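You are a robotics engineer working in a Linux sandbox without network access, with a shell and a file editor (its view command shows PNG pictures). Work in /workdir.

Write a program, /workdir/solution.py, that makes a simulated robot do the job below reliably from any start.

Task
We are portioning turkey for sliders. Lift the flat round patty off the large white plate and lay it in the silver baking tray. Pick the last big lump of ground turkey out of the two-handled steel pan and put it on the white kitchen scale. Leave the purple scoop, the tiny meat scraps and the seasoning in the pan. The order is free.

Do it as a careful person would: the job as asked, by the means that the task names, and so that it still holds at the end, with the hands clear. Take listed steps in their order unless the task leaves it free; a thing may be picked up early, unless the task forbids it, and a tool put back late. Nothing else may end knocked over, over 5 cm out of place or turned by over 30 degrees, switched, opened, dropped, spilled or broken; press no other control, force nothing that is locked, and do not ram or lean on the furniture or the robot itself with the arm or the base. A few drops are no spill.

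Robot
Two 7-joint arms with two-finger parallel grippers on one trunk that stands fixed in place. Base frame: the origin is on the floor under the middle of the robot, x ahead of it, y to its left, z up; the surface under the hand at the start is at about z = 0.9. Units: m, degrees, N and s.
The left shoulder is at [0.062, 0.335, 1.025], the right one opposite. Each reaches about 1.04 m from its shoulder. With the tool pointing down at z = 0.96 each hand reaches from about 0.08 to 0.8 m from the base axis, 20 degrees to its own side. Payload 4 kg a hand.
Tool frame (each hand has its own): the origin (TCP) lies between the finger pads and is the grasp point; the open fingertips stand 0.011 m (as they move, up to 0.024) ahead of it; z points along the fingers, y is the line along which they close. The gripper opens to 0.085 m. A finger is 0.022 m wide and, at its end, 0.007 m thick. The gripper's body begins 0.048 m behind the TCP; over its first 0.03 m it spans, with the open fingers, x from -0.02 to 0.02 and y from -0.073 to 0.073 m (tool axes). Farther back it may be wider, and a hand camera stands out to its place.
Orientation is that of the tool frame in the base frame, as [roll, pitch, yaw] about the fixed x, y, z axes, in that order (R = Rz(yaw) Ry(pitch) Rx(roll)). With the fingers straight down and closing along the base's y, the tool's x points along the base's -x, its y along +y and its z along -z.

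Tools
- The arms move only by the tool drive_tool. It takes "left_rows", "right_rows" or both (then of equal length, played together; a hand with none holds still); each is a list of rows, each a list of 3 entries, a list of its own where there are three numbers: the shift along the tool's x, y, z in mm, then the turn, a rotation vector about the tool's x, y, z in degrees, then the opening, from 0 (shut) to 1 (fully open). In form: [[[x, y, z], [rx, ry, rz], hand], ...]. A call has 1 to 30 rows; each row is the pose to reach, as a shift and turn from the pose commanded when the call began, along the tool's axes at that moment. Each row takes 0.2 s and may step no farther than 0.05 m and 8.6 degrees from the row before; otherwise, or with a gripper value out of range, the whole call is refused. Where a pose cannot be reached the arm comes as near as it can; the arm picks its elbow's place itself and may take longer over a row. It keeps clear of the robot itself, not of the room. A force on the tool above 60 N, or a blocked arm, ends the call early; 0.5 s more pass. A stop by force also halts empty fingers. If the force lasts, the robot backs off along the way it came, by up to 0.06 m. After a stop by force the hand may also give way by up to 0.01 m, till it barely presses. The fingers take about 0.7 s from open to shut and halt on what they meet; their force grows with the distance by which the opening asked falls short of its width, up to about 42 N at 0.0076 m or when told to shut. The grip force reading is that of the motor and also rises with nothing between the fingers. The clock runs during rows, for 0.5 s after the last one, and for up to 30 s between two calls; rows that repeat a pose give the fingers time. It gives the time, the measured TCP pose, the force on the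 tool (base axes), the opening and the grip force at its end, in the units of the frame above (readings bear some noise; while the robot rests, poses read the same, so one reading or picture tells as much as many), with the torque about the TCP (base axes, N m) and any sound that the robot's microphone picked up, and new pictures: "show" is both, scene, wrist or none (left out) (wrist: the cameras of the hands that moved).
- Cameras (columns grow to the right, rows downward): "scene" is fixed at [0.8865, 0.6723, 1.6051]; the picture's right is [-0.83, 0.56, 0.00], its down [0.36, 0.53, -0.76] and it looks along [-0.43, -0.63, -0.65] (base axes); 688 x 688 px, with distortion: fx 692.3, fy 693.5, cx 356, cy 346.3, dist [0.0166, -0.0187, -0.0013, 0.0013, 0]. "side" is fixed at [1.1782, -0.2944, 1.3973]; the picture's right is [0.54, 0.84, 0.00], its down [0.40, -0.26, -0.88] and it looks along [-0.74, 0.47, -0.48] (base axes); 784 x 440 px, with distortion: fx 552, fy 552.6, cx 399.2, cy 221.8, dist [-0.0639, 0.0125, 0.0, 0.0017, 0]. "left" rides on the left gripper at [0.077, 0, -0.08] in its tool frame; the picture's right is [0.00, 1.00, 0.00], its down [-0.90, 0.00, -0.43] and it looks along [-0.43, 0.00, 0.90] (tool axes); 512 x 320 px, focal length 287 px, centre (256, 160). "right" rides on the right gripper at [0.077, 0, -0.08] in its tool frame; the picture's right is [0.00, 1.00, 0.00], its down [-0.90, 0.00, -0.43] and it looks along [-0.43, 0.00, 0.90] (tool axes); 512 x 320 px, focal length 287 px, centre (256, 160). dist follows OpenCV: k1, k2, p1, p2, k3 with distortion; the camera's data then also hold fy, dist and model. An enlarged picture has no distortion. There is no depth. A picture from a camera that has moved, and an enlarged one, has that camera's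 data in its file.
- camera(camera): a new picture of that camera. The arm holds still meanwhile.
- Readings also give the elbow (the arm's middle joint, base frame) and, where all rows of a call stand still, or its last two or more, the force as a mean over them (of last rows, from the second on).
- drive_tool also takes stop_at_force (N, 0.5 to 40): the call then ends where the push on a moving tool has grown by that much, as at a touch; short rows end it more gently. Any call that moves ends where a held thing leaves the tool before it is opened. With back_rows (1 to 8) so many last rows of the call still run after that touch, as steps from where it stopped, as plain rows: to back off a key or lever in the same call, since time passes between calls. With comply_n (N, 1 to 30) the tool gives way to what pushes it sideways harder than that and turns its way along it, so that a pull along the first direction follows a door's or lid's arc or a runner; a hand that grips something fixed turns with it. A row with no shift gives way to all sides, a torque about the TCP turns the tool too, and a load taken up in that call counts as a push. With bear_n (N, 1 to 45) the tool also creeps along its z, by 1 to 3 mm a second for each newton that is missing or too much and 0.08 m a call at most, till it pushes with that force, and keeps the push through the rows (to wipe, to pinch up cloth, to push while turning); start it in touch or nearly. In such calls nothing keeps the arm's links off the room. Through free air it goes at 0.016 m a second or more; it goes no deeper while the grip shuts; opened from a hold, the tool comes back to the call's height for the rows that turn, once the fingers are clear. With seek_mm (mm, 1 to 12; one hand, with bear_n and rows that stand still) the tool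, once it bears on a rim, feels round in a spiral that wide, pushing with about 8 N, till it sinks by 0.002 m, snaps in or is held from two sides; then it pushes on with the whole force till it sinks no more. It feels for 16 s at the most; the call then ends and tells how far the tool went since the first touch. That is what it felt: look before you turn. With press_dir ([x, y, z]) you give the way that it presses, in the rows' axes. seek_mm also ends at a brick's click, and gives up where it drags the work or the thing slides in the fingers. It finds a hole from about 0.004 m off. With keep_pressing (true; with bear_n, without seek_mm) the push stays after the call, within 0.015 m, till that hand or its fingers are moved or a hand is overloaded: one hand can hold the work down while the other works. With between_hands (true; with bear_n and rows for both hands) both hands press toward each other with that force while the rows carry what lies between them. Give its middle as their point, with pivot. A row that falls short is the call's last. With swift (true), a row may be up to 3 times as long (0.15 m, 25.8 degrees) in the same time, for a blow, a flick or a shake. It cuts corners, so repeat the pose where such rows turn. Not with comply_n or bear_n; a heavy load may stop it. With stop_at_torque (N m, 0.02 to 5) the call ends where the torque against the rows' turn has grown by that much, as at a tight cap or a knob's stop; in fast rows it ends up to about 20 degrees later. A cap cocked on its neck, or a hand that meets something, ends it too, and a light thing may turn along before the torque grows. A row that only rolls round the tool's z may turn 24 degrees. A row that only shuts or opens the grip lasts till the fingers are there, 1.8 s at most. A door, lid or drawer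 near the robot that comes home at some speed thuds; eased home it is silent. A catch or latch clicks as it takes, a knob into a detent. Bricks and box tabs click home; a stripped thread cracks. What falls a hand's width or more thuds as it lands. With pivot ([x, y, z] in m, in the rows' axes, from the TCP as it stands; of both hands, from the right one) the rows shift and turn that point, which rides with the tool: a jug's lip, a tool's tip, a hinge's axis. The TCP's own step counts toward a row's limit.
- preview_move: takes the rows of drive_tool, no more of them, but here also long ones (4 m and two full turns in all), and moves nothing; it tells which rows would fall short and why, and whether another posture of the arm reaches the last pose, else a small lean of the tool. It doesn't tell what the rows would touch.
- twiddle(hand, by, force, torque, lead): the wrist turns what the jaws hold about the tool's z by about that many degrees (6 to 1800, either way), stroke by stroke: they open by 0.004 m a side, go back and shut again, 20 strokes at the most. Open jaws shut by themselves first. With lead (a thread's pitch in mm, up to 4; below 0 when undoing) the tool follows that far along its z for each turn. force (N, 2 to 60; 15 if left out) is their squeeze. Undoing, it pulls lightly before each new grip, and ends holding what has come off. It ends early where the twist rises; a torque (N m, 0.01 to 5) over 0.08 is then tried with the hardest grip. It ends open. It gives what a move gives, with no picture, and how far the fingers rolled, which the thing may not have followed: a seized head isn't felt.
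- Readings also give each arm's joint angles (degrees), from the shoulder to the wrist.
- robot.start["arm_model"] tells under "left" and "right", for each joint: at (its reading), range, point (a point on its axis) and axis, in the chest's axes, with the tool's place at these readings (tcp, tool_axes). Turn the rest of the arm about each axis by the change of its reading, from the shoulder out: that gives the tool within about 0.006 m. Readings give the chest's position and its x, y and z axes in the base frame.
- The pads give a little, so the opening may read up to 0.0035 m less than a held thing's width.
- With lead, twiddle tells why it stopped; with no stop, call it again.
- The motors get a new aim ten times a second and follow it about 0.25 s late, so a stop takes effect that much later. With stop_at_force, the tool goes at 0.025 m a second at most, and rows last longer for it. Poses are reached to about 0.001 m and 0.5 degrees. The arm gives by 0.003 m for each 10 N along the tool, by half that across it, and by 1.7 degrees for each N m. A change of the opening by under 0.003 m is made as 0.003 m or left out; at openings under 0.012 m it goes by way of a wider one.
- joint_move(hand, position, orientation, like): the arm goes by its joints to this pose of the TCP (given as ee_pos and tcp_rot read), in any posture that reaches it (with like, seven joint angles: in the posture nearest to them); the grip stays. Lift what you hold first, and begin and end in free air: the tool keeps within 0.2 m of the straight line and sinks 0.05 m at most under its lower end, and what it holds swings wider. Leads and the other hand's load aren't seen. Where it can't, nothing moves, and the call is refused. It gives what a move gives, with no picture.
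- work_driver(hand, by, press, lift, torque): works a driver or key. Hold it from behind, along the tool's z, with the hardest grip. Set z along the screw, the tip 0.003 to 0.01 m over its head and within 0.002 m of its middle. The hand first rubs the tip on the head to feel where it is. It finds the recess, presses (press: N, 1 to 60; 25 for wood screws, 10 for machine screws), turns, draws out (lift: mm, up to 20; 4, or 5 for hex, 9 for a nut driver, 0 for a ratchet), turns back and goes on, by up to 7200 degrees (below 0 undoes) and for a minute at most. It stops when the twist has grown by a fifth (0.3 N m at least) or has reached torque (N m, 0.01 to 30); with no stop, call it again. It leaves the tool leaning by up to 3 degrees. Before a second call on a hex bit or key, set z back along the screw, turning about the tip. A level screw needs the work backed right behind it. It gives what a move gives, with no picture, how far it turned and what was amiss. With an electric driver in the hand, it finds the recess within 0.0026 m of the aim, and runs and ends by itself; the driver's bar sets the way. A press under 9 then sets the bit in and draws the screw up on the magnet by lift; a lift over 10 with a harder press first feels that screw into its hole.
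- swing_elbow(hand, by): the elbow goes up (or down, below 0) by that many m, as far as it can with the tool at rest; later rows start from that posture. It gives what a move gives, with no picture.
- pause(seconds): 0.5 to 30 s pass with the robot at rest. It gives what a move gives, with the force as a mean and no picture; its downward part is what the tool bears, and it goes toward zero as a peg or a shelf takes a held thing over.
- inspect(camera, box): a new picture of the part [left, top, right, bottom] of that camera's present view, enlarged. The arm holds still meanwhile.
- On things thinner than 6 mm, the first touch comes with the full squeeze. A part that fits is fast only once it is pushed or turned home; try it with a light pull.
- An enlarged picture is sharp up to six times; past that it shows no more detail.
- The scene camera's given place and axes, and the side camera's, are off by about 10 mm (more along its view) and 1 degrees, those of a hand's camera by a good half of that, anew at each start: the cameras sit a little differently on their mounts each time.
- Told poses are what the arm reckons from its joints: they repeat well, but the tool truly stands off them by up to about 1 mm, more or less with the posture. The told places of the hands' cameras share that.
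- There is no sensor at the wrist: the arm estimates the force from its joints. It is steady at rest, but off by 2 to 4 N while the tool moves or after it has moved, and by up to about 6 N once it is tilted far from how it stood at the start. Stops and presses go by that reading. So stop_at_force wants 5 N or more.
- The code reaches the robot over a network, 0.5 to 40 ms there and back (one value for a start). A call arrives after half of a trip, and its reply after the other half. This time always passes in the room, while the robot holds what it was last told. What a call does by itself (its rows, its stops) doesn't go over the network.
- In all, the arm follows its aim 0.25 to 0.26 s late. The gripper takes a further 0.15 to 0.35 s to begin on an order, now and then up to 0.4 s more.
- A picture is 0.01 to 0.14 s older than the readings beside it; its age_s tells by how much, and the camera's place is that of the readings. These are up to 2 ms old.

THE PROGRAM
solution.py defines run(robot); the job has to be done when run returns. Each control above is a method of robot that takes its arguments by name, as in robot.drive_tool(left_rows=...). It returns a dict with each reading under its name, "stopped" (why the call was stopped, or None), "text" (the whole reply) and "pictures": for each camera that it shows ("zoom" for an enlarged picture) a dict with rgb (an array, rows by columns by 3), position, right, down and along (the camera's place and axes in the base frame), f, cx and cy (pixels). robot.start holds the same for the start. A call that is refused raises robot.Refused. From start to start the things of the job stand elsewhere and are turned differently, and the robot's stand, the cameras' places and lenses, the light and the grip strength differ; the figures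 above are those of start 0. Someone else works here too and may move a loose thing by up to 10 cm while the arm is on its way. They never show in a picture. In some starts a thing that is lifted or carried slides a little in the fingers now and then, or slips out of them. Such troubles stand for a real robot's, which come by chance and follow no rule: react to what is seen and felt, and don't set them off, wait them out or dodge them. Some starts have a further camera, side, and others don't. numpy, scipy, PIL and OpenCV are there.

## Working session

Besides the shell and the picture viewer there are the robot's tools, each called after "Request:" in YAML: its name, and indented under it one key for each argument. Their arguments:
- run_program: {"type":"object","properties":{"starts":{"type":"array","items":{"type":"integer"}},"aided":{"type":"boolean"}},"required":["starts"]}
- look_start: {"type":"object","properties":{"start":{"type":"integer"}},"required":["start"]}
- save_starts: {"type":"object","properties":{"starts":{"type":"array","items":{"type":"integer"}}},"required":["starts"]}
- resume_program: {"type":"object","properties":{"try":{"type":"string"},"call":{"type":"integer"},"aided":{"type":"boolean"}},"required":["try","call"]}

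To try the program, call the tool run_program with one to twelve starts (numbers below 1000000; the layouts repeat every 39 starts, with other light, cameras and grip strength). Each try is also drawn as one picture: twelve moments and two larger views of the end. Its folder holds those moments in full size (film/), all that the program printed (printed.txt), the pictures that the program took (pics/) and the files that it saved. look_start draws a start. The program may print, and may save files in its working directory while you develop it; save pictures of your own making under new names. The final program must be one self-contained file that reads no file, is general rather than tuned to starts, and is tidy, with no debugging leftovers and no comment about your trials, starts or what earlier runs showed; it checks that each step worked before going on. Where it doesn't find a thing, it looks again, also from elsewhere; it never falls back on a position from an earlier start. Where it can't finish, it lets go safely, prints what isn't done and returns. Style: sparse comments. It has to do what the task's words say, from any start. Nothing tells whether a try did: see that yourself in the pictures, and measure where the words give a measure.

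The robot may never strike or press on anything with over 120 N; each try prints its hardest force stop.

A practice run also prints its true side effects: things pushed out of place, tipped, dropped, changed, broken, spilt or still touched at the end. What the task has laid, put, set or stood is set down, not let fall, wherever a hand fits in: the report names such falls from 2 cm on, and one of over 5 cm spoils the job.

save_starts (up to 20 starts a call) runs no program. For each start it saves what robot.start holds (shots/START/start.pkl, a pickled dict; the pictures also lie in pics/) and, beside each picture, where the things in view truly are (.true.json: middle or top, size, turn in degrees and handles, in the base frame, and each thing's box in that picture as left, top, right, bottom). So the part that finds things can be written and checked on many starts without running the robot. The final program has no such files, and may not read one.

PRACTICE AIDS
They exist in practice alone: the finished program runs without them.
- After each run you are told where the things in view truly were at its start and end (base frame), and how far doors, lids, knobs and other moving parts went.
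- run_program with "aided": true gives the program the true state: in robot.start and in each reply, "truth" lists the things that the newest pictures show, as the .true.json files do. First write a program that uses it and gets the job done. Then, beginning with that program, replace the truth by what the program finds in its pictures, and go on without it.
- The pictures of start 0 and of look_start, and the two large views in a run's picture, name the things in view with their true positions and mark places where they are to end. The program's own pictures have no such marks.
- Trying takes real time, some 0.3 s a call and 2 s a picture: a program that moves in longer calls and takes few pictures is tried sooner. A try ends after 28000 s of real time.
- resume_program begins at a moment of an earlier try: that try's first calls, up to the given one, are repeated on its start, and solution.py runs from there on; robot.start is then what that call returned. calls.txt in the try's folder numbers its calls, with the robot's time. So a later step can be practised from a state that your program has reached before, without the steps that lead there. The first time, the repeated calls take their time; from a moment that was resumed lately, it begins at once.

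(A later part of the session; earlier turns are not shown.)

View /tmp/m.png

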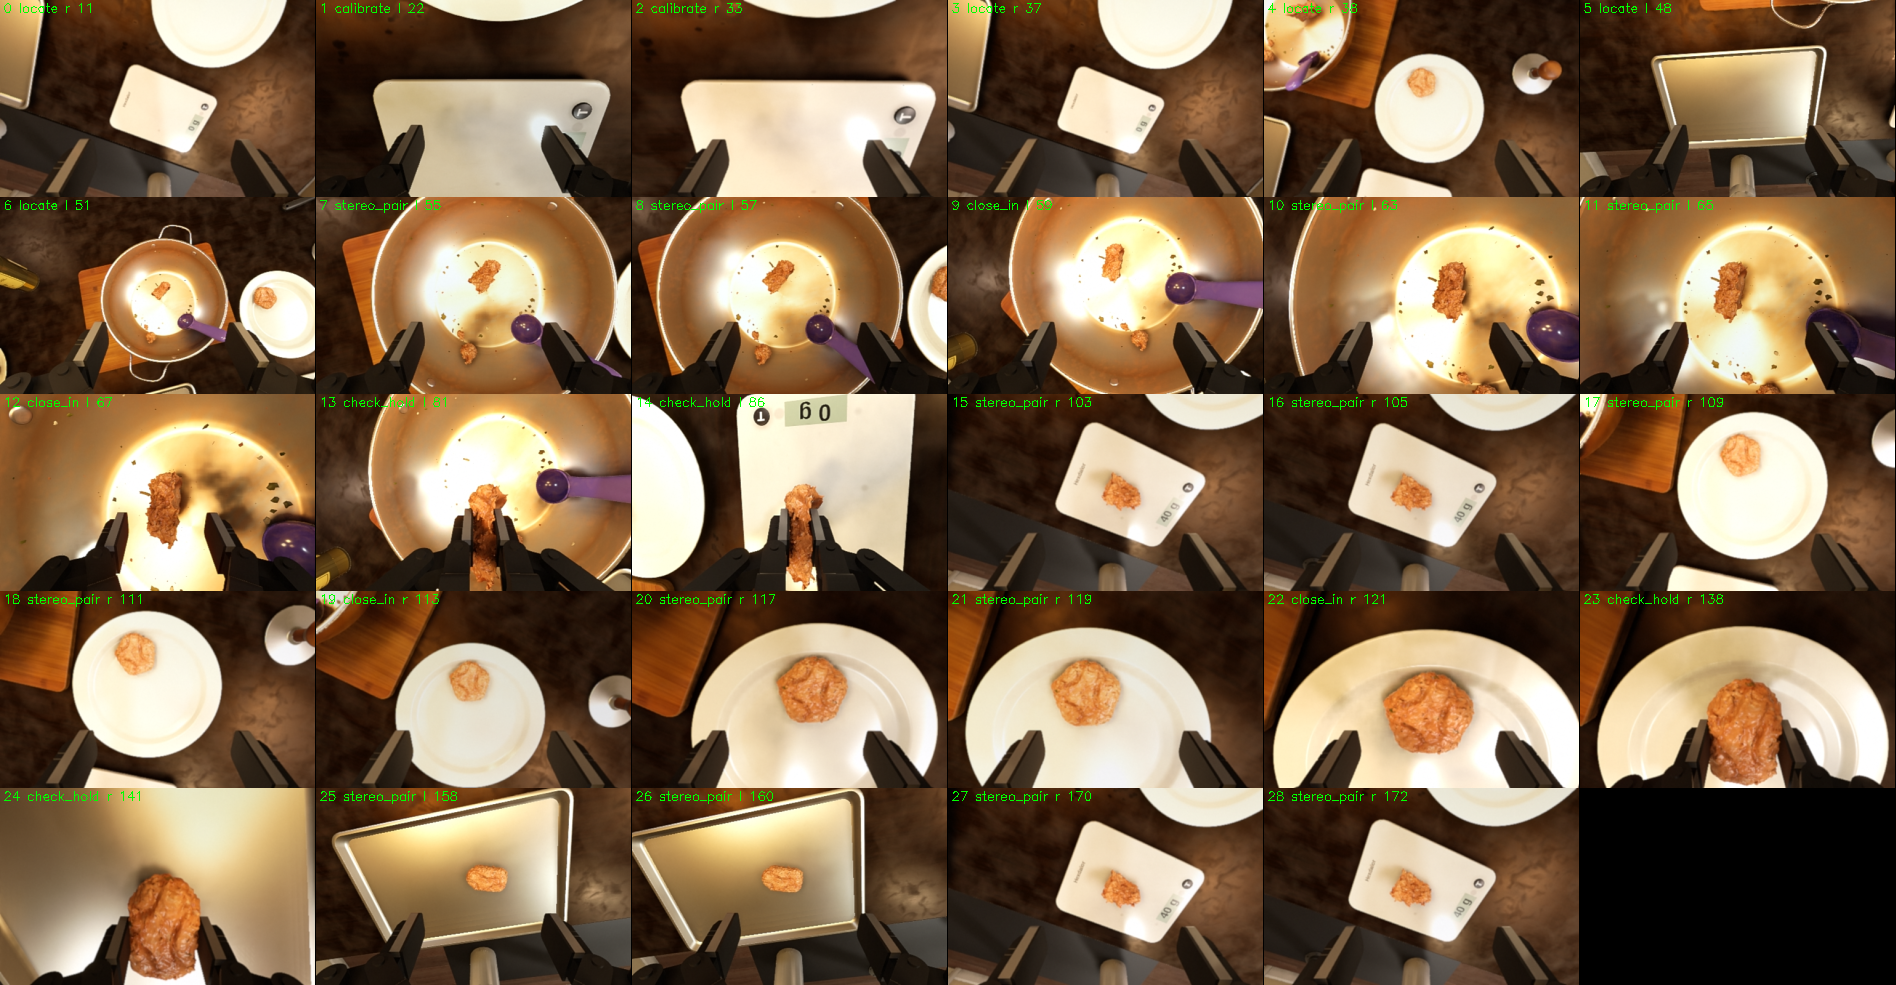

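```bash
cd /workdir && cat build.sh && wc -l parts/*.py && cat parts/motion.py parts/view.py parts/arm.py
```

```text
#!/bin/bash
cd /workdir; cat parts/motion.py parts/view.py parts/arm.py parts/find.py parts/job.py > solution.py
for x in "$@"; do cat parts/$x.py >> solution.py; done
python -c "import ast;ast.parse(open('solution.py').read())"; wc -l solution.py
   81 parts/aided.py
  120 parts/arm.py
   48 parts/debug.py
   22 parts/exp.py
  102 parts/find.py
  349 parts/job.py
   86 parts/motion.py
  185 parts/old_aided_full.py
  122 parts/view.py
 1115 total
"""Puts the lump of turkey from the pan on the scale, and the patty from the plate in the tray."""
from dataclasses import dataclass, field

import cv2
import numpy as np
from scipy import ndimage
from scipy.spatial.transform import Rotation

SHOULDER = {"left": np.array([0.062, 0.335, 1.025]), "right": np.array([0.062, -0.335, 1.025])}
WRIST_TO_TCP, WRIST_REACH = 0.31, 0.712
FULL_OPEN = 0.085
CAMERA_MOUNT = np.array([0.077, 0.0, -0.08])
CAMERA_AXIS = np.array([-0.43, 0.0, 0.9])
DOWN = np.diag([-1.0, 1.0, -1.0])
COUNTER, BOARD_TOP, TRAVEL_HEIGHT = 0.9, 0.92, 1.12
CLOSE_LOOK, BASELINE = 0.075, 0.04
CELL = 0.003


class Setback(Exception):
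    """A step did not work."""


def unit(degrees):
    return np.array([np.cos(np.radians(degrees)), np.sin(np.radians(degrees))])


def bearing(v):
    return np.degrees(np.arctan2(v[1], v[0]))


def wrap(degrees, period=360.0):
    return (degrees + period / 2) % period - period / 2


def apart(a, b):
    return np.linalg.norm(a[:2] - b[:2])


def make_pose(position, yaw, lean=(0.0, 0.0)):
    """A pose is [x, y, z, yaw, lean_x, lean_y]; lean is how far the fingers point off plumb."""
    return np.array([*position, yaw, *lean], float)


def lean_matrix(lean):
    return Rotation.from_rotvec([lean[1], -lean[0], 0.0], degrees=True).as_matrix()


def axes(pose):
    return lean_matrix(pose[4:]) @ Rotation.from_euler("z", pose[3], degrees=True).as_matrix() @ DOWN


def placed(pose, tool_points):
    return pose[:3] + np.asarray(tool_points) @ axes(pose).T


def shifted(pose, x=0.0, y=0.0, z=0.0):
    """The pose shifted along the tool's own axes."""
    return np.r_[placed(pose, [x, y, z]), pose[3:]]


def raised(pose, height):
    """The pose drawn back along the fingers to at least this height."""
    return shifted(pose, z=min((height - pose[2]) / axes(pose)[2, 2], 0.0))


def turned(pose, position, turn):
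    """The pose at another place, turned about the vertical."""
    return make_pose(position, pose[3] + turn, np.linalg.norm(pose[4:]) * unit(bearing(pose[4:]) + turn))


def tip_ahead(width):
    """How far the fingertips stand ahead of the TCP; they swing on links as they close."""
    return 0.011 + np.sqrt(0.0575 ** 2 - (0.037 - (FULL_OPEN - width) / 2) ** 2) - 0.044


def corners(xs, ys, z):
    return [[x, y, z] for y in ys for x in xs]


def fingertips(width):
    return np.array(corners((-0.011, 0.011), np.array([-1, 1]) * (width / 2 + 0.007), tip_ahead(width)))


HAND = np.array(corners((-0.02, 0.02), (-0.073, 0, 0.073), -0.045) + corners((-0.065, 0.1), (-0.03, 0, 0.03), -0.06)
                + corners((-0.06, 0.06), (-0.05, 0.05), -0.16))


class View:
    """One picture with its camera. A hand camera's place follows its arm's measured `mount`."""

    def __init__(self, picture, arm=None):
        self.rgb = np.asarray(picture["rgb"])
        self.arm, self.told = arm, np.asarray(picture["position"], float)
        self.tool = arm.frame() if arm else None
        self.R = np.array([picture["right"], picture["down"], picture["along"]], float)
        self.focal = np.array([picture["f"], picture.get("fy", picture["f"])], float)
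        self.centre = np.array([picture["cx"], picture["cy"]], float) - 0.5
        self.size = self.rgb.shape[1::-1]
        self.K = np.array([[self.focal[0], 0, self.centre[0]], [0, self.focal[1], self.centre[1]], [0, 0, 1]])
        if picture.get("dist") is not None:
            self.rgb = cv2.undistort(self.rgb, self.K, np.asarray(picture["dist"], float))
        self.grey = self.rgb.astype(np.float32).mean(axis=2)

    @property
    def position(self):
        return self.tool[0] + self.tool[1] @ self.arm.mount if self.arm else self.told

    def project(self, points, position=None):
        local = (points - (self.position if position is None else position)) @ self.R.T
        return local[..., :2] / np.maximum(local[..., 2:], 1e-3) * self.focal + self.centre

    def plane(self, z):
        """Homography from (x, y) on the level z to pixels."""
        return self.K @ np.c_[self.R[:, :2], self.R @ ([0, 0, z] - self.position)]

    def lift(self, pixels, z):
        rays = np.c_[(pixels - self.centre) / self.focal, np.ones(len(pixels))] @ self.R
        return self.position + rays * ((z - self.position[2]) / np.minimum(rays[:, 2], -1e-3))[:, None]

    def edges(self, z, middle, cells):
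        """Plans of the level z about `middle`: for each of 24 bearings, where it turns darker that way."""
        corner = middle[:2] - cells * CELL
        warp = self.plane(z) @ [[CELL, 0, corner[0]], [0, CELL, corner[1]], [0, 0, 1]]
        whiteness = blur(np.log(self.rgb.astype(np.float32) @ np.float32([0.15, 0.25, 0.6]) + 25), 0.8)
        plan = cv2.warpPerspective(whiteness, warp, (2 * cells + 1,) * 2, borderValue=np.nan,
                                   flags=cv2.INTER_LINEAR | cv2.WARP_INVERSE_MAP)
        dy, dx = np.nan_to_num(np.gradient(blur(plan, 0.7)))
        slope = np.hypot(dx, dy) + 1e-6
        strength = slope ** 2 / (slope ** 2 + 0.05 ** 2)
        facing = [np.maximum(-(dx * x + dy * y) / slope, 0) ** 8 for x, y in unit(np.arange(24) * 15).T.astype(np.float32)]
        return np.array([blur(cv2.dilate(share * strength, None), 0.8) for share in facing])

    def meat(self):
        """Pink to brown, and rough in all directions, unlike edges, wood grain and steel."""
        red, green, blue = (blur(self.rgb.astype(np.float32), 1.2) + 2).transpose(2, 0, 1)
        hue = (green - blue) / np.maximum(red - blue, 1)
        yellowest = np.interp(red, [225, 250], [0.58, 0.85])
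        colour = (red > 45) & (red - blue > 0.42 * red) & (hue > 0.2) & (hue < yellowest)
        dy, dx = np.gradient(blur(self.grey, 0.9) - blur(self.grey, 2.5))
        xx, xy, yy = blur(dx * dx, 3), blur(dx * dy, 3), blur(dy * dy, 3)
        rough = (xx + yy) / 2 - np.hypot((xx - yy) / 2, xy) > 0.8
        return ndimage.binary_opening(colour & rough, iterations=2)

    def on_meat(self, points):
        return sample(self.meat().astype(float), self.project(points)) > 0.5

    def purple(self, z):
        red, green, blue = blur(self.rgb.astype(np.float32), 1.5).transpose(2, 0, 1)
        rows, columns = np.nonzero((blue > 1.15 * green + 8) & (red > 1.15 * green + 8))
        return self.lift(np.c_[columns, rows], z)


def blur(image, sigma):
    return cv2.GaussianBlur(image, (0, 0), sigma)


def sample(image, pixels):
    flat = pixels.reshape(-1, 2)
    return ndimage.map_coordinates(image, flat.T[::-1], order=1).reshape(pixels.shape[:-1])


def fit_mount(view):
    """The camera's place in the tool frame that lays the open fingers' outline on their picture."""
    dy, dx = np.gradient(blur(view.grey, 1.2))
    origin, R = view.tool
    y, z = FULL_OPEN / 2, tip_ahead(FULL_OPEN)
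    edges = [((0.01, y + 0.0065, z), (0.01, y + 0.0005, z)),
             ((0.008, y, z), (-0.006, y, z)),
             ((-0.01, y, z - 0.003), (-0.01, y, z - 0.02))]
    points, normals = [], []
    for side in (1, -1):
        for a, b in edges:
            line = origin + np.linspace(a, b, 8) * [1, side, 1] @ R.T
            du, dv = np.diff(view.project(line[[0, -1]]), axis=0)[0]
            points += list(line)
            normals += [side * np.array([-dv, du]) / np.hypot(du, dv)] * 8
    points, normals, best = np.array(points), np.array(normals), CAMERA_MOUNT
    for span, count in ((0.022, 41), (0.0012, 13)):
        ticks = np.linspace(-span, span, count)
        mounts = best + np.stack(np.meshgrid(ticks, ticks, ticks), -1).reshape(-1, 3)
        pixels = view.project(points, (origin + mounts @ R.T)[:, None])
        contrast = sample(dx, pixels) * normals[:, 0] + sample(dy, pixels) * normals[:, 1]
        by_edge = contrast.reshape(len(mounts), 2 * len(edges), -1).mean(axis=2)
        choice = np.argmax(by_edge.mean(axis=1))
        best = mounts[choice]
    return best, by_edge[choice].min()


def stereo(a, b, low, high):
    """The height of what each pixel of `a` shows, and how well it matches in `b` there."""
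    def detail(view):
        log = np.log(view.grey + 8)
        return blur(log, 0.7) - blur(log, 2.5)

    def mean(image):
        return cv2.blur(image, (7, 7))

    first, second = detail(a), detail(b)
    power = mean(first * first)
    levels = np.arange(low, high, 0.0015)
    match = np.empty((len(levels), *first.shape), np.float32)
    for k, z in enumerate(levels):
        warp = b.plane(z) @ np.linalg.inv(a.plane(z))
        other = cv2.warpPerspective(second, warp, a.size, flags=cv2.INTER_LINEAR | cv2.WARP_INVERSE_MAP)
        match[k] = blur(mean(first * other) / np.sqrt((power + 2e-5) * (mean(other * other) + 2e-5)), 1.5)
    best = match.argmax(axis=0)
    return levels[best], match.max(axis=0) * (best > 0) * (best < len(levels) - 1)


class Arm:
    def __init__(self, robot, side):
        self.robot, self.side = robot, side
        self.sign = 1 if side == "left" else -1
        self.reply = robot.start
        self.width = FULL_OPEN
        self.mount = CAMERA_MOUNT
        self.parked = self.loaded = False

    def read(self, name):
        return self.reply[f"{self.side}_{name}"]

    def frame(self):
        return np.array(self.read("ee_pos")), Rotation.from_euler("xyz", self.read("tcp_rot"), degrees=True).as_matrix()

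    def heading(self, position):
        return bearing(position[:2] - SHOULDER[self.side][:2])

    def mid_yaw(self, position):
        """The yaw at which the last joint stands in the middle of its range."""
        return self.heading(position) + 180 * self.sign

    def pose(self):
        position, R = self.frame()
        lean = np.degrees(np.arccos(np.clip(-R[2, 2], -1, 1))) * unit(bearing(R[:2, 2]))
        yaw = bearing((lean_matrix(lean).T @ R @ DOWN)[:2, 0])
        by_joint = self.mid_yaw(position) - self.sign * self.read("joint angles")[6]
        return make_pose(position, by_joint + wrap(yaw - by_joint), lean)

    def reaches(self, pose):
        return np.linalg.norm(placed(pose, [0, 0, -WRIST_TO_TCP]) - SHOULDER[self.side]) < WRIST_REACH + 0.001

    def in_reach(self, pose, lean_bearing=None):
        """The pose, leant just enough to bring the wrist within reach."""
        leans = pose[4:] + np.arange(0, 45, 0.25)[:, None] * unit(self.heading(pose) if lean_bearing is None else lean_bearing)
        angle = np.radians(np.linalg.norm(leans, axis=1))
        fingers = np.c_[np.radians(leans) * np.sinc(angle / np.pi)[:, None], -np.cos(angle)]
        stretch = np.linalg.norm(pose[:3] - WRIST_TO_TCP * fingers - SHOULDER[self.side], axis=1)
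        return np.r_[pose[:4], leans[np.argmin(np.maximum(stretch, WRIST_REACH))]]

    def aimed_at(self, target, distance, turn=0.0):
        """A pose from which the hand camera has the target in the middle of its picture."""
        for lean in range(45):
            pose = make_pose(target, self.mid_yaw(target) + turn, lean * unit(self.heading(target)))
            pose = shifted(pose, *-(CAMERA_MOUNT + distance * CAMERA_AXIS))
            if self.reaches(pose):
                break
        return pose

    def drive(self, rows, **options):
        self.parked = False
        self.reply = self.robot.drive_tool(**{f"{self.side}_rows": rows}, **options)
        return self.reply["stopped"]

    def move(self, *waypoints, step=0.04, width=None, **options):
        """Go through the waypoints; gives the reason if the motion was cut short."""
        self.width = self.width if width is None else width
        stops = np.array([self.pose(), *waypoints])
        path = np.concatenate([np.linspace(a, b, 24, endpoint=False) for a, b in zip(stops, stops[1:])] + [stops[-1:]])
        path[1:] = [self.in_reach(p) for p in path[1:]]
        delta = np.diff(path, axis=0)
        turn = np.abs(delta[:, 3]) + np.linalg.norm(delta[:, 4:], axis=1)
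        effort = np.r_[0, np.cumsum(np.maximum(np.linalg.norm(delta[:, :3], axis=1) / step, turn / 7.5) + 1e-9)]
        marks = np.linspace(0, effort[-1], int(np.ceil(effort[-1])) + 1)[1:]
        poses = np.array([np.interp(marks, effort, column) for column in path.T]).T
        for first in range(0, len(poses), 30):
            position, R = self.frame()
            rows = [[(1000 * R.T @ (p[:3] - position)).tolist(),
                     Rotation.from_matrix(R.T @ axes(p)).as_rotvec(degrees=True).tolist(),
                     self.width / FULL_OPEN] for p in poses[first:first + 30]]
            if self.drive(rows, **options):
                return self.reply["stopped"]
        return None

    def go(self, *waypoints, **options):
        """A move that has to arrive."""
        stopped = self.move(*waypoints, **options)
        if stopped or np.linalg.norm(self.pose()[:3] - waypoints[-1][:3]) > 0.01:
            raise Setback(f"the {self.side} hand stopped short ({stopped or 'out of reach'})")

    def travel(self, pose):
        """Go there with an open hand, above all that stands on the counter."""
        if self.width < FULL_OPEN:
            self.go(raised(self.pose(), TRAVEL_HEIGHT))
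        self.go(raised(self.pose(), TRAVEL_HEIGHT), raised(pose, TRAVEL_HEIGHT), pose, width=FULL_OPEN)

    def park(self):
        if not self.parked:
            self.travel(make_pose([0.3, 0.6 * self.sign, 1.2], 200 * self.sign))
            self.parked = True

    def grip(self, width):
        self.width = float(np.clip(width, 0, FULL_OPEN))
        self.drive([[[0, 0, 0], [0, 0, 0], self.width / FULL_OPEN]] * 2)

    def release(self, width):
        self.grip(width)
        self.loaded = False
        self.move(shifted(self.pose(), z=-0.06), step=0.015)

    def touch_down(self, pose):
        self.move(pose, step=0.005, stop_at_force=6)

    def look(self, settle=False):
        if settle:
            self.reply = self.robot.pause(seconds=0.5)
        return View(self.robot.camera(camera=self.side)["pictures"][self.side], self)

    def stereo_pair(self, pose):
        views = []
        for offset in (-BASELINE / 2, BASELINE / 2):
            self.go(shifted(pose, y=offset))
            views.append(self.look(settle=True))
        return views

    def sees_meat_held(self, view):
        between_pads = corners(np.linspace(-0.015, 0.003, 10), (-0.003, 0, 0.003), 0.012)
        return view.on_meat(placed(self.pose(), between_pads)).mean() > 0.35
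```

```bash
cd /workdir && cat parts/find.py
```

```text
@dataclass
class Fit:
    seen: float         # the share of the rim that the picture shows
    weakest: float      # the same for its worst quarter
    centre: np.ndarray
    yaw: float
    view: View


@dataclass(eq=False)
class Vessel:
    """A round or oblong thing on the counter: its make, and its place once it has been seen."""
    name: str
    length: float
    width: float
    rim: float
    floor: float
    wall: float
    centre: np.ndarray = None
    yaw: float = 0.0
    overview_error: tuple = (0.0, 0.0)

    @property
    def round(self):
        return self.length == self.width

    def inset(self, points):
        """How far inside the rim the points lie."""
        offset = points[..., :2] - self.centre
        if self.round:
            return self.length / 2 - np.linalg.norm(offset, axis=-1)
        return np.minimum(self.length / 2 - np.abs(offset @ unit(self.yaw)), self.width / 2 - np.abs(offset @ unit(self.yaw + 90)))

    def height(self, points):
        return np.interp(self.inset(points), [-0.006, 0.0, self.wall], [self.rim, self.rim, self.floor], left=COUNTER)

    def outline(self, yaw):
        """Points along the four quarters of the rim, about the centre, and their outward bearings."""
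        if self.round:
            outward = np.arange(80) * 4.5
            return unit(outward).T * self.length / 2, outward
        outward = np.repeat(yaw + np.arange(4) * 90.0, 20)
        depth = np.repeat([self.length, self.width] * 2, 20) / 2
        along = (np.repeat([self.width, self.length] * 2, 20) / 2 - 0.015) * np.tile(np.linspace(-1, 1, 20), 4)
        return (unit(outward) * depth + unit(outward + 90) * along).T, outward

    def match(self, view, near, span, turn=90):
        """The best fit of the rim to the edges in the picture."""
        free, margin = int(span / CELL), int(np.hypot(self.length, self.width) / 2 / CELL) + 1
        edges = view.edges(self.rim, near, free + margin)
        fits, count = [], 2 * free + 1
        for yaw in [0.0] if self.round else self.yaw + np.arange(-turn, turn + 1, 3):
            points, outward = self.outline(yaw)
            facing = np.rint(outward * len(edges) / 360) % len(edges)
            cells = np.c_[facing, np.rint(points[:, ::-1] / CELL) + margin].astype(int)
            score = sum(edges[k, j:j + count, i:i + count] for k, j, i in cells)
            j, i = np.unravel_index(score.argmax(), score.shape)
            quarters = edges[tuple((cells + [0, j, i]).T)].reshape(4, -1).mean(axis=1)
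            fits.append(Fit(quarters.mean(), quarters.min(), near[:2] + (np.array([i, j]) - free) * CELL, yaw, view))
        return max(fits, key=lambda fit: fit.seen)

    def follow(self, views):
        """Take a new place for it, if the picture that shows it best fits that clearly better than the old one."""
        fit = max((self.match(view, self.centre, 0.14, turn=24) for view in views), key=lambda fit: fit.seen)
        if fit.seen > 0.5 and fit.seen > self.match(fit.view, self.centre, 0.01, turn=3).seen + 0.1:
            self.centre, self.yaw = fit.centre, fit.yaw


class Piece:
    """A piece of meat, from the points of its surface; `across` is the bearing of its narrowest width."""

    def __init__(self, points):
        self.points, self.top = points, np.percentile(points[:, 2], 95)
        self.footprint = np.unique(np.rint(points[:, :2] / 0.0015), axis=0) * 0.0015
        bearings = np.arange(0, 180, 3)
        self.across = bearings[np.argmin(ndimage.gaussian_filter1d(self.extent(bearings), 2, mode="wrap"))]
        pair = self.across + np.array([0, 90])
        self.width, self.length = self.extent(pair)
        self.centre = unit(pair) @ self.limits(pair).mean(axis=0)

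    def limits(self, bearings):
        return np.percentile(self.footprint @ unit(bearings), [2, 98], axis=0)

    def extent(self, bearings):
        low, high = self.limits(bearings)
        return high - low + 0.004


def find_pieces(a, b, ground):
    heights, match = stereo(a, b, COUNTER - 0.02, COUNTER + 0.1)
    rows, columns = np.nonzero(ndimage.binary_erosion(a.meat(), iterations=3) & (match > 0.5))
    points = a.lift(np.c_[columns, rows], heights[rows, columns])
    points = points[b.on_meat(points) & (points[:, 2] > ground(points) + 0.006)]
    if not len(points):
        return []
    cells = tuple(((points - points.min(axis=0)) / [CELL, CELL, 2 * CELL]).astype(int).T)
    count = np.zeros(np.max(cells, axis=1) + 1, np.int16)
    np.add.at(count, cells, 1)
    labels = ndimage.label(count > 1, np.ones((3, 3, 3)))[0][cells]
    return [Piece(points[labels == k]) for k in np.nonzero(np.bincount(labels) > 80)[0] if k]
```

```bash
cd /workdir && cat parts/job.py; cat parts/debug.py; cat lg.py; cat r.sh
```

```text
@dataclass(eq=False)
class Portion:
    name: str
    source: Vessel
    goal: Vessel
    slack: tuple        # how far from the goal's middle it may lie, along and across
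    widths: tuple       # its least and greatest width from above
    bite: float         # how deep the fingers should reach down its sides
    narrowness: float   # the weight given to gripping it where it is narrow
    squeeze: float      # the share of its width to which it may be pressed
    firm: float         # the grip force at which it is pressed no further
    clearance: float    # its height over things while it is carried
    place: np.ndarray = None
    trail: list = field(default_factory=list)
    done: bool = False


@dataclass
class Grip:
    pose: np.ndarray
    extent: float
    opening: float
    merit: float


class Job:
    def __init__(self, robot):
        self.robot = robot
        self.arms = [Arm(robot, "left"), Arm(robot, "right")]
        self.scale = Vessel("scale", 0.218, 0.168, rim=0.918, floor=0.918, wall=0.01)
        self.plate = Vessel("plate", 0.254, 0.254, rim=0.923, floor=0.906, wall=0.042)
        self.tray = Vessel("tray", 0.38, 0.26, rim=0.918, floor=0.903, wall=0.02)
        self.pan = Vessel("pan", 0.304, 0.304, rim=1.022, floor=0.92, wall=0.065)
        self.vessels = [self.scale, self.plate, self.tray, self.pan]
        self.scoop_bearing = None
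        self.lump = Portion("lump", self.pan, self.scale, slack=(0.04, 0.04), widths=(0.022, 0.052),
                            bite=0.012, narrowness=0.5, squeeze=0.4, firm=2.5, clearance=0.035)
        self.patty = Portion("patty", self.plate, self.tray, slack=(0.135, 0.075), widths=(0.034, 0.075),
                             bite=0.02, narrowness=-0.05, squeeze=0.71, firm=5.0, clearance=0.02)

    def alone(self, arm):
        for other in self.arms:
            if other is not arm:
                other.park()
        return arm

    def arm_for(self, spot):
        return self.alone(min(self.arms, key=lambda arm: apart(SHOULDER[arm.side], spot)))

    def overview(self, error=(0.0, 0.0)):
        view = View(self.robot.camera(camera="scene")["pictures"]["scene"])
        view.told = view.told - [*error, 0.0]
        return view

    def ground(self, points):
        return np.max([vessel.height(points) for vessel in self.vessels], axis=0)

    def obstacles(self, points, portion):
        """The ground, with the pan's handles (wherever they point) and all else that is not to be touched."""
        inset = self.pan.inset(points)
        heights = np.where((inset < 0) & (inset > -0.06), self.pan.rim + 0.008, self.ground(points))
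        if self.scoop_bearing is not None:
            along, aside = ((points[..., :2] - self.pan.centre) @ unit(self.scoop_bearing + turn) for turn in (0, 90))
            scoop = np.interp(along, [0.05, 0.185], self.pan.floor + np.array([0.02, 0.15]), left=0, right=0)
            heights = np.maximum(heights, scoop * (np.abs(aside) < 0.028))
        tare_button = placed(make_pose([*self.scale.centre, self.scale.rim], self.scale.yaw), [0.086, -0.055, -0.025])
        for top, radius in ((tare_button, 0.022), (self.other(portion).place, 0.04)):
            if top is not None:
                heights = np.maximum(heights, top[2] * (np.linalg.norm(points[..., :2] - top[:2], axis=-1) < radius))
        return heights

    def other(self, portion):
        return self.patty if portion is self.lump else self.lump

    def middle(self, goal):
        return goal.centre + (0.018 * unit(goal.yaw) if goal is self.scale else 0.0)

    def locate(self, vessel):
        """Find a vessel from close by: first where the fixed camera shows it, then all over the counter."""
        guess = vessel.match(self.overview(), np.array([0.55, 0.0]), 0.5).centre
        for spot in [guess, *np.array([[0.4, 0.25], [0.68, 0.2], [0.68, -0.2], [0.4, -0.25]])]:
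            for turn in (0, 40):
                arm = self.arm_for(spot)
                arm.travel(arm.aimed_at(np.r_[spot, vessel.rim], 0.42, turn))
                fit = vessel.match(arm.look(), spot, 0.22)
                if fit.seen > 0.58 and fit.weakest > 0.2:
                    vessel.centre, vessel.yaw = fit.centre, fit.yaw
                    if apart(guess, fit.centre) < 0.055:
                        vessel.overview_error = guess - fit.centre
                    self.note_details(vessel, fit.view)
                    return
                if fit.seen < 0.35:
                    break
                spot = fit.centre
        raise Setback(f"the {vessel.name} was not found")

    def note_details(self, vessel, view):
        if vessel is self.scale:
            def contrast(yaw):
                strip = placed(make_pose([*vessel.centre, vessel.rim], yaw),
                               corners(np.linspace(0.07, 0.095, 10), np.linspace(-0.065, 0.065, 40), 0.0))
                return np.abs(np.diff(sample(view.grey, view.project(strip)))).mean()
            # The yaw is made to point away from the display and the button.
            vessel.yaw = max(vessel.yaw, vessel.yaw + 180, key=contrast)
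        if vessel is self.pan:
            scoop = view.purple(vessel.rim - 0.02)
            scoop = scoop[vessel.inset(scoop) > -0.06]
            self.scoop_bearing = bearing(scoop[:, :2].mean(axis=0) - vessel.centre) if len(scoop) > 100 else None

    def calibrate(self, arm):
        """Measure where the hand's camera sits, from its open fingers against the white of the scale."""
        for _ in range(3):
            mid_yaw = arm.mid_yaw(self.scale.centre)
            pose = make_pose([*self.middle(self.scale), self.scale.rim], mid_yaw + wrap(self.scale.yaw + 90 - mid_yaw, 180))
            self.alone(arm).travel(shifted(pose, x=0.06, z=-0.06))
            mount, contrast = fit_mount(arm.look(settle=True))
            if contrast > 8:
                arm.mount = mount
                return
            self.locate(self.scale)

    def track(self, vessel, view):
        vessel.follow([view, self.overview(vessel.overview_error)])

    def identify(self, portion, views, spot, radius):
        other = self.other(portion).place
        pieces = [piece for piece in find_pieces(*views, self.ground)
                  if 0.045 < piece.length < 0.1 and portion.widths[0] < piece.width < portion.widths[1]
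                  and apart(piece.centre, spot) < radius and (other is None or apart(piece.centre, other) > 0.03)]
        if not pieces:
            return None
        piece = max(pieces, key=lambda piece: len(piece.footprint))
        portion.place = np.r_[piece.centre, piece.top]
        return piece

    def seek(self, portion, turn):
        """Look for it where it was last, along the way it was carried, and at both ends."""
        spots = [] if portion.place is None else [portion.place]
        spots += [*portion.trail[::-1], portion.source.centre, portion.goal.centre]
        spots += [portion.source.centre + 0.15 * unit(side) for side in (90, 180, 270)]
        searched = []
        for spot in spots:
            if any(apart(spot, earlier) < 0.09 for earlier in searched):
                continue
            searched.append(spot)
            arm = self.arm_for(spot)
            pose = raised(arm.aimed_at(np.r_[spot[:2], COUNTER + 0.03], 0.3, turn), TRAVEL_HEIGHT)
            arm.travel(shifted(pose, y=-BASELINE / 2))
            views = arm.stereo_pair(pose)
            for vessel in self.vessels:
                if vessel.inset(spot) > -0.03:
                    self.track(vessel, views[-1])
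            piece = self.identify(portion, views, spot, 0.16)
            if piece:
                return piece
        raise Setback(f"the {portion.name} was not found")

    def lies_on_goal(self, portion, piece):
        goal = portion.goal
        offset = (piece.centre - self.middle(goal)) @ unit(goal.yaw + np.array([0, 90]))
        return bool(np.all(np.abs(offset) < portion.slack))

    def rate_grip(self, portion, piece, pose):
        """The grip with the hand held like this and let down to the ground; None if the hand has no room."""
        extent = piece.extent(pose[3] + 90)
        opening = min(extent + 0.022, FULL_OPEN)
        # The side that faces the camera shows more, so the true middle lies a little farther off.
        pose = shifted(pose, x=-0.002)
        tips = placed(pose, fingertips(opening))
        # The scoop only leans in the pan and slides at a touch, so the fingers stay off the pan's floor.
        spare = 0.006 if self.pan.inset(piece.centre) > 0 else 0.0
        pose = shifted(pose, z=(np.min(tips[:, 2] - self.obstacles(tips, portion)) - spare) / -axes(pose)[2, 2])
        bite = piece.top - placed(pose, fingertips(opening))[:, 2].reshape(2, 2).min(axis=1).max()
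        open_hand = np.r_[HAND, fingertips(FULL_OPEN)]
        swept = placed(pose, np.concatenate([HAND] + [open_hand + [0, y, -CLOSE_LOOK] for y in (-BASELINE / 2, BASELINE / 2)]))
        if extent > FULL_OPEN - 0.01 or bite < 0.004 or np.min(swept[:, 2] - self.obstacles(swept, portion)) < 0.008:
            return None
        merit = min(bite, portion.bite) + 0.1 * bite - portion.narrowness * extent - 4e-4 * np.linalg.norm(pose[4:])
        return Grip(pose, extent, opening, merit)

    def plan_grip(self, portion, arm, piece):
        oblong = piece.length > 1.25 * piece.width
        mid_yaw, heading, grips = arm.mid_yaw(piece.centre), arm.heading(piece.centre), []
        for turn in np.arange(0, 360, 5):
            askew = abs(wrap(turn, 90)) if oblong else 0
            roll = wrap(piece.across + turn - mid_yaw)
            if askew > 20 or abs(roll) > 155:
                continue
            upright = make_pose([*piece.centre, piece.top], mid_yaw + roll)
            for lean_bearing in (heading, heading + wrap(upright[3] - heading, 180)):
                pose = arm.in_reach(upright, lean_bearing)
                through_middle = raised(pose - [0, 0, 0.015, 0, 0, 0], piece.top)
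                grip = self.rate_grip(portion, piece, through_middle) if arm.reaches(pose) else None
                if grip:
                    grip.merit -= 4e-4 * askew + 1e-5 * abs(roll)
                    grips.append(grip)
        if not grips:
            raise Setback(f"the hand has no room to take the {portion.name}")
        return max(grips, key=lambda grip: grip.merit)

    def close_in(self, portion, arm, piece):
        """Bring the open fingers to just above it, measuring it again on the way."""
        grip = self.plan_grip(portion, arm, piece)
        for _ in range(3):
            arm.travel(raised(grip.pose, TRAVEL_HEIGHT))
            if arm.look().on_meat(piece.points).mean() < 0.4:
                break
            lookout = shifted(grip.pose, z=-CLOSE_LOOK)
            arm.go(lookout, step=0.025)
            piece = self.identify(portion, arm.stereo_pair(lookout), piece.centre, 0.03)
            if not piece:
                break
            grip = self.plan_grip(portion, arm, piece)
            if abs(grip.pose[3] - lookout[3]) < 40:
                arm.go(shifted(grip.pose, z=-CLOSE_LOOK), shifted(grip.pose, z=-0.035), step=0.02, width=grip.opening)
                if arm.look().on_meat(piece.points).mean() < 0.6:
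                    break
                return grip
        raise Setback(f"the {portion.name} is not where it was seen")

    def grasp(self, portion, arm, grip):
        """Close the fingers on it; gives how far it hangs below the TCP."""
        least = portion.squeeze * grip.extent
        if self.pan.inset(grip.pose) > 0:
            arm.go(grip.pose, step=0.005, stop_at_force=10)
            support = self.pan.floor
        else:
            # The ground is felt twice, as the wide-open fingers may first land on a slope.
            arm.go(shifted(grip.pose, z=-0.025))
            for width in (grip.extent + 0.005, least):
                arm.touch_down(shifted(arm.pose(), z=0.035))
                support = placed(arm.pose(), fingertips(arm.width))[:, 2].min()
                arm.go(shifted(arm.pose(), z=tip_ahead(arm.width) - tip_ahead(width) + (0.0005 if width == least else -0.003)))
                if width > least:
                    arm.grip(width)
        for width in np.arange(least, grip.extent + 0.001, 0.0032)[::-1]:
            arm.grip(width)
            if arm.read("grip_force") > portion.firm:
                break
        arm.loaded = True
        return arm.pose()[2] - support

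    def route(self, portion, arm, held, hang):
        """Low poses from above where it was taken to above the goal, giving the pan a wide berth."""
        goal, pan = portion.goal, self.pan
        leeway, along = portion.slack[0] - portion.slack[1], unit(goal.yaw)
        end = self.middle(goal) + along * np.clip((SHOULDER[arm.side][:2] - goal.centre) @ along, -leeway, leeway)

        def height(spot):
            around = spot + np.r_[[[0, 0]], unit(np.arange(0, 360, 30)).T * 0.035, unit(np.arange(0, 360, 20)).T * 0.07]
            heights = self.obstacles(around, portion)
            return np.where(heights > COUNTER, heights, BOARD_TOP).max() + hang + portion.clearance

        if pan.inset(held) > 0:
            scoop = 0.0 if self.scoop_bearing is None else wrap(self.scoop_bearing - 180)
            way_out = 180 + (scoop - np.copysign(52, scoop) if abs(scoop) < 52 else 0)
            level = pan.rim + 0.01 + hang + portion.clearance
            poses = [raised(held, level), turned(held, [*(pan.centre + 0.2 * unit(way_out)), level], 0)]
        else:
            poses = [raised(held, height(held[:2]))]
        start, turn = poses[-1][:2], arm.heading(end) - arm.heading(held)
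        for share in np.linspace(0, 1, 6)[1:]:
            spot = start + share * (end - start)
            if share < 1 and apart(start, end) > 0.15:
                spot = pan.centre + (spot - pan.centre) * max(0.34 / apart(spot, pan.centre), 1)
            poses.append(turned(held, [*spot, height(spot)], share * turn))
        return poses

    def check_hold(self, portion, arm):
        view = arm.look()
        portion.place = arm.pose()[:3]
        if not arm.sees_meat_held(view):
            raise Setback(f"the {portion.name} slipped from the fingers")
        return view

    def deliver(self, portion, arm, grip, hang):
        goal = portion.goal
        lifted, *way = self.route(portion, arm, arm.pose(), hang)
        arm.go(lifted)
        portion.trail = [lifted]
        self.check_hold(portion, arm)
        for _ in range(4):
            stopped = arm.move(*way, step=0.048)
            portion.trail += way
            before = goal.centre
            self.track(goal, self.check_hold(portion, arm))
            if not stopped and apart(before, goal.centre) < 0.01:
                arm.touch_down(turned(arm.pose(), [*arm.pose()[:2], goal.floor + hang - 0.001], 0))
                arm.release(grip.opening)
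                return
            way = self.route(portion, arm, arm.pose(), hang)
        raise Setback(f"the {portion.name} could not be brought over the {goal.name}")

    def let_go(self, arm):
        """Set down whatever the hand still holds, and open it."""
        if arm.loaded:
            pose = arm.pose()
            if arm.sees_meat_held(arm.look()):
                arm.touch_down(turned(pose, [*pose[:2], self.ground(pose) + 0.035], 0))
            arm.release(arm.width + 0.025)

    def serve(self, portion):
        """Move it until a look from above shows it lying on its goal."""
        portion.done = False
        for turn in (0, 0, 50, 0, -50, 0, 0, 0):
            try:
                piece = self.seek(portion, turn)
                if self.lies_on_goal(portion, piece):
                    portion.done = True
                    return
                arm = self.arm_for(piece.centre)
                grip = self.close_in(portion, arm, piece)
                self.deliver(portion, arm, grip, self.grasp(portion, arm, grip))
            except Setback as setback:
                print(f"Setback: {setback}.")
                for arm in self.arms:
                    self.let_go(arm)

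    def work(self):
        self.locate(self.scale)
        for arm in self.arms:
            self.calibrate(arm)
        for vessel in self.vessels:
            self.locate(vessel)
        self.serve(self.lump)
        self.serve(self.patty)
        if self.lump.done:
            self.serve(self.lump)

    def withdraw(self):
        for arm in self.arms:
            try:
                self.let_go(arm)
                arm.park()
            except (Setback, self.robot.Refused) as trouble:
                print(f"The {arm.side} hand is not parked: {trouble}.")


def run(robot):
    job = Job(robot)
    try:
        job.work()
    except (Setback, robot.Refused) as trouble:
        print(f"Stopped: {trouble}.")
    job.withdraw()
    for portion in (job.lump, job.patty):
        print(f"{'Done' if portion.done else 'Not done'}: the {portion.name} on the {portion.goal.name}.")


import pickle, traceback, time
_run = run
LOG = []
def _r(x, k=1000): return np.round(np.asarray(x, float) * k).astype(int).tolist()
def _wrap(cls, name, after):
    f = getattr(cls, name)
    def g(self, *a, **k):
        out = f(self, *a, **k); after(self, out, *a, **k); return out
    setattr(cls, name, g)
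def _now(): return max(a.reply['time_s'] for a in JOB.arms)
LOGS = []
def say(*a): LOGS.append(' '.join(map(str, (f'{_now():6.1f}', *a))))
_print = print
def print(*a): say(*a); _print(*a)
def _look(arm, v, **k):
    import inspect
    LOG.append(dict(tag=inspect.stack()[2].function, t=_now(), side=arm.side, rgb=v.rgb, R=v.R, focal=v.focal, centre=v.centre, tool=v.tool, mount=arm.mount, width=arm.read('grip_width'), force=arm.read('grip_force')))
_wrap(Arm, 'look', _look)
_wrap(Vessel, 'match', lambda s, o, v, *a, **k: LOGS.append(f"{_now():6.1f}   match {s.name} {v.arm.side if v.arm else 'scene'} span {a[1]} {_r(o.centre)} {o.yaw} {o.seen:.2f} {o.weakest:.2f}"))
_fm = fit_mount
def fit_mount(v):
    o = _fm(v); say('  mount', v.arm.side, _r(o[0] - CAMERA_MOUNT), round(float(o[1]), 1)); return o
_fp = find_pieces
def find_pieces(*a):
    o = _fp(*a); say('  pieces', [(_r(p.centre), _r([p.length, p.width, p.top]), int(p.across)) for p in o if p.length > 0.03 and p.width > 0.013]); return o
_om = View.on_meat
def _on(self, pts):
    import inspect
    o = _om(self, pts); n = inspect.stack()[1].function
    if n != 'find_pieces': say('  share', n, round(float(o.mean()), 2), 'force', self.arm.read('grip_force'))
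    return o
View.on_meat = _on
_wrap(Job, 'plan_grip', lambda s, g, p, *a: say('plan', p.name, _r(g.pose[:3]), np.round(g.pose[3:], 1), _r([g.extent, g.opening, g.merit])))
_wrap(Job, 'grasp', lambda s, h, p, a, g: say('grasp', _r(a.pose()[:3]), 'hang', _r(h), 'w', a.read('grip_width'), a.read('grip_force')))
_wrap(Job, 'note_details', lambda s, o, v, *a: say('located', v.name, _r(v.centre), v.yaw, s.scoop_bearing))
_wrap(Arm, 'move', lambda a, o, *w, **k: (o or k.get('stop_at_force')) and say('  moved', a.side, _r(a.pose()[:3]), 'aim z', _r(w[-1][2]), (o or '')[:60]))
_init = Job.__init__
def _i(self, robot):
    global JOB
    _init(self, robot); JOB = self
Job.__init__ = _i
def run(robot):
    try: _run(robot)
    except Exception: traceback.print_exc(file=__import__('sys').stdout)
    finally:
        pickle.dump(LOG, open('log.pkl', 'wb')); open('log.txt', 'w').write('\n'.join(LOGS) + '\n')
import sys,pickle,glob
from dv import mont
L=pickle.load(open(sorted(glob.glob(f'runs/*_start{sys.argv[1]}/log.pkl'))[-1],'rb'))
sel=[int(x) for x in sys.argv[2].split(',')] if len(sys.argv)>2 else range(len(L))
n=int(sys.argv[3]) if len(sys.argv)>3 else 6
mont([L[i]['rgb'] for i in sel],n,min(512,1900//n),[f"{i} {L[i]['tag']} {L[i]['side'][0]} {L[i]['t']:.0f}" for i in sel])
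#!/bin/bash
cd /workdir; PYTHONPATH=$PYTHONPATH:/workdir python "$@"
```

```bash
cd /workdir && ls runs | tail -30; grep -h mount runs/013*/log.txt runs/011*/log.txt; cat dv.py; ./r.sh lg.py 205 0,1,2 3; cp /tmp/m.png /tmp/m1.png; ./r.sh lg.py 28 0,1,2 3
```

```text
009_start28
009_start7
010_start104
010_start111
010_start125
010_start138
010_start46
010_start54
010_start74
010_start81
010_start87
010_start95
011_start46
011_start95
012_start0
012_start1
012_start10
012_start11
012_start2
012_start3
012_start4
012_start5
012_start6
012_start7
012_start8
012_start9
013_start104
013_start205
013_start28
013_start95
  21.5   mount left [2, -7, -11] 32.5
  33.3   mount right [0, -4, 6] 30.7
  21.2   mount left [-2, 4, -2] 25.6
  33.1   mount right [4, -1, 2] 8.1
  21.3   mount left [3, 1, -11] 16.0
  32.7   mount right [0, -3, 3] 8.2
  21.1   mount left [-1, 5, 4] 30.2
  31.7   mount right [-3, -2, -5] 43.4
import pickle,numpy as np,cv2,glob
def load(s):
    f=sorted(glob.glob(f'runs/*_start{s}/data.pkl'))[-1]
    return {d['tag']:d for d in pickle.load(open(f,'rb'))}
def mont(ims,n,W=400,labs=None):
    out=[]
    for i,im in enumerate(ims):
        if im.ndim==2: im=np.dstack([im]*3)
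        im=np.clip(im,0,255).astype(np.uint8); h=int(W*0.625); sc=min(W/im.shape[1],h/im.shape[0])
        im=cv2.resize(im,None,fx=sc,fy=sc,interpolation=cv2.INTER_AREA); o=np.zeros((h,W,3),np.uint8); o[:min(h,im.shape[0]),:min(W,im.shape[1])]=im[:h,:W]
        if labs: cv2.putText(o,str(labs[i]),(3,12),0,0.42,(0,255,0),1)
        out.append(o)
    while len(out)%n: out.append(out[0]*0)
    cv2.imwrite('/tmp/m.png',np.vstack([np.hstack(out[i:i+n]) for i in range(0,len(out),n)])[:,:,::-1])
import os
for part in ('motion','view','arm','find','job'):
    if os.path.exists(f'parts/{part}.py'): exec(open(f'parts/{part}.py').read())
class FA:
    def __init__(s): s.mount=CAMERA_MOUNT; s.f=None
    def frame(s): return s.f
STARTS=[1,7,19,28,46,54,74,81,87,95,104,111,125,138]
def views(s,cal=True):
    D=load(s); A={'left':FA(),'right':FA()}; V={}
    for t,d in D.items():
        a=A[d['side']]; a.f=d['frame']; V[t]=View(d['pic'],a); V[t].d=d
    if cal:
        f=f'/tmp/cal{s}.pkl'
        if not os.path.exists(f):
            pickle.dump([fit_mount([V[t] for t in ts]) for ts in (['survey_l','survey_pan','lump_far-1','lump_far1','lump_near-1','lump_near1'],['survey_r','patty_far-1','patty_far1','patty_near-1','patty_near1'])],open(f,'wb'))
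        c=pickle.load(open(f,'rb')); A['left'].mount=c[0][0]; A['right'].mount=c[1][0]; V['cal']=c
    return V
def feats(v):
    c=blur(v.rgb.astype(np.float32),1.2)+2; R,G,Bl=c.transpose(2,0,1)
    hue=(G-Bl)/np.maximum(R-Bl,1); sat=(R-Bl)/R
    d=blur(v.log,0.7)-blur(v.log,2.5); gy,gx=np.gradient(d)
    a,b,cc=blur(gx*gx,3),blur(gx*gy,3),blur(gy*gy,3)
    lo=np.sqrt(np.maximum((a+cc)/2-np.sqrt(((a-cc)/2)**2+b*b),0))
    return hue,sat,R,lo
def vessels():
    return dict(S=Vessel('scale',0.218,0.168,0.918,0.918),T=Vessel('tray',0.38,0.26,0.918,0.903),W=Vessel('plate',0.254,0.254,0.923,0.906,0.087),N=Vessel('pan',0.304,0.304,1.022,0.920,0.087))
def tru(V,k,t='survey_pan'):
    T=V['lump_far1'].d['T']
    return T['L'][:2]+[-0.032,0.003] if k=='N' else V['ph_placed'].d['T'][k][:2]
def mkground(V):
    pan=tru(V,'N'); pl=tru(V,'W')
    def ground(xy):
        r=np.linalg.norm(xy-pan,axis=-1); q=np.linalg.norm(xy-pl,axis=-1)
        return np.maximum(np.interp(r,[0.087,0.152,0.16],[0.92,1.022,1.022],right=0.9),np.interp(q,[0.087,0.127],[0.906,0.923],right=0.9))
    return groundgrep: runs/011*/log.txt: No such file or directory
```

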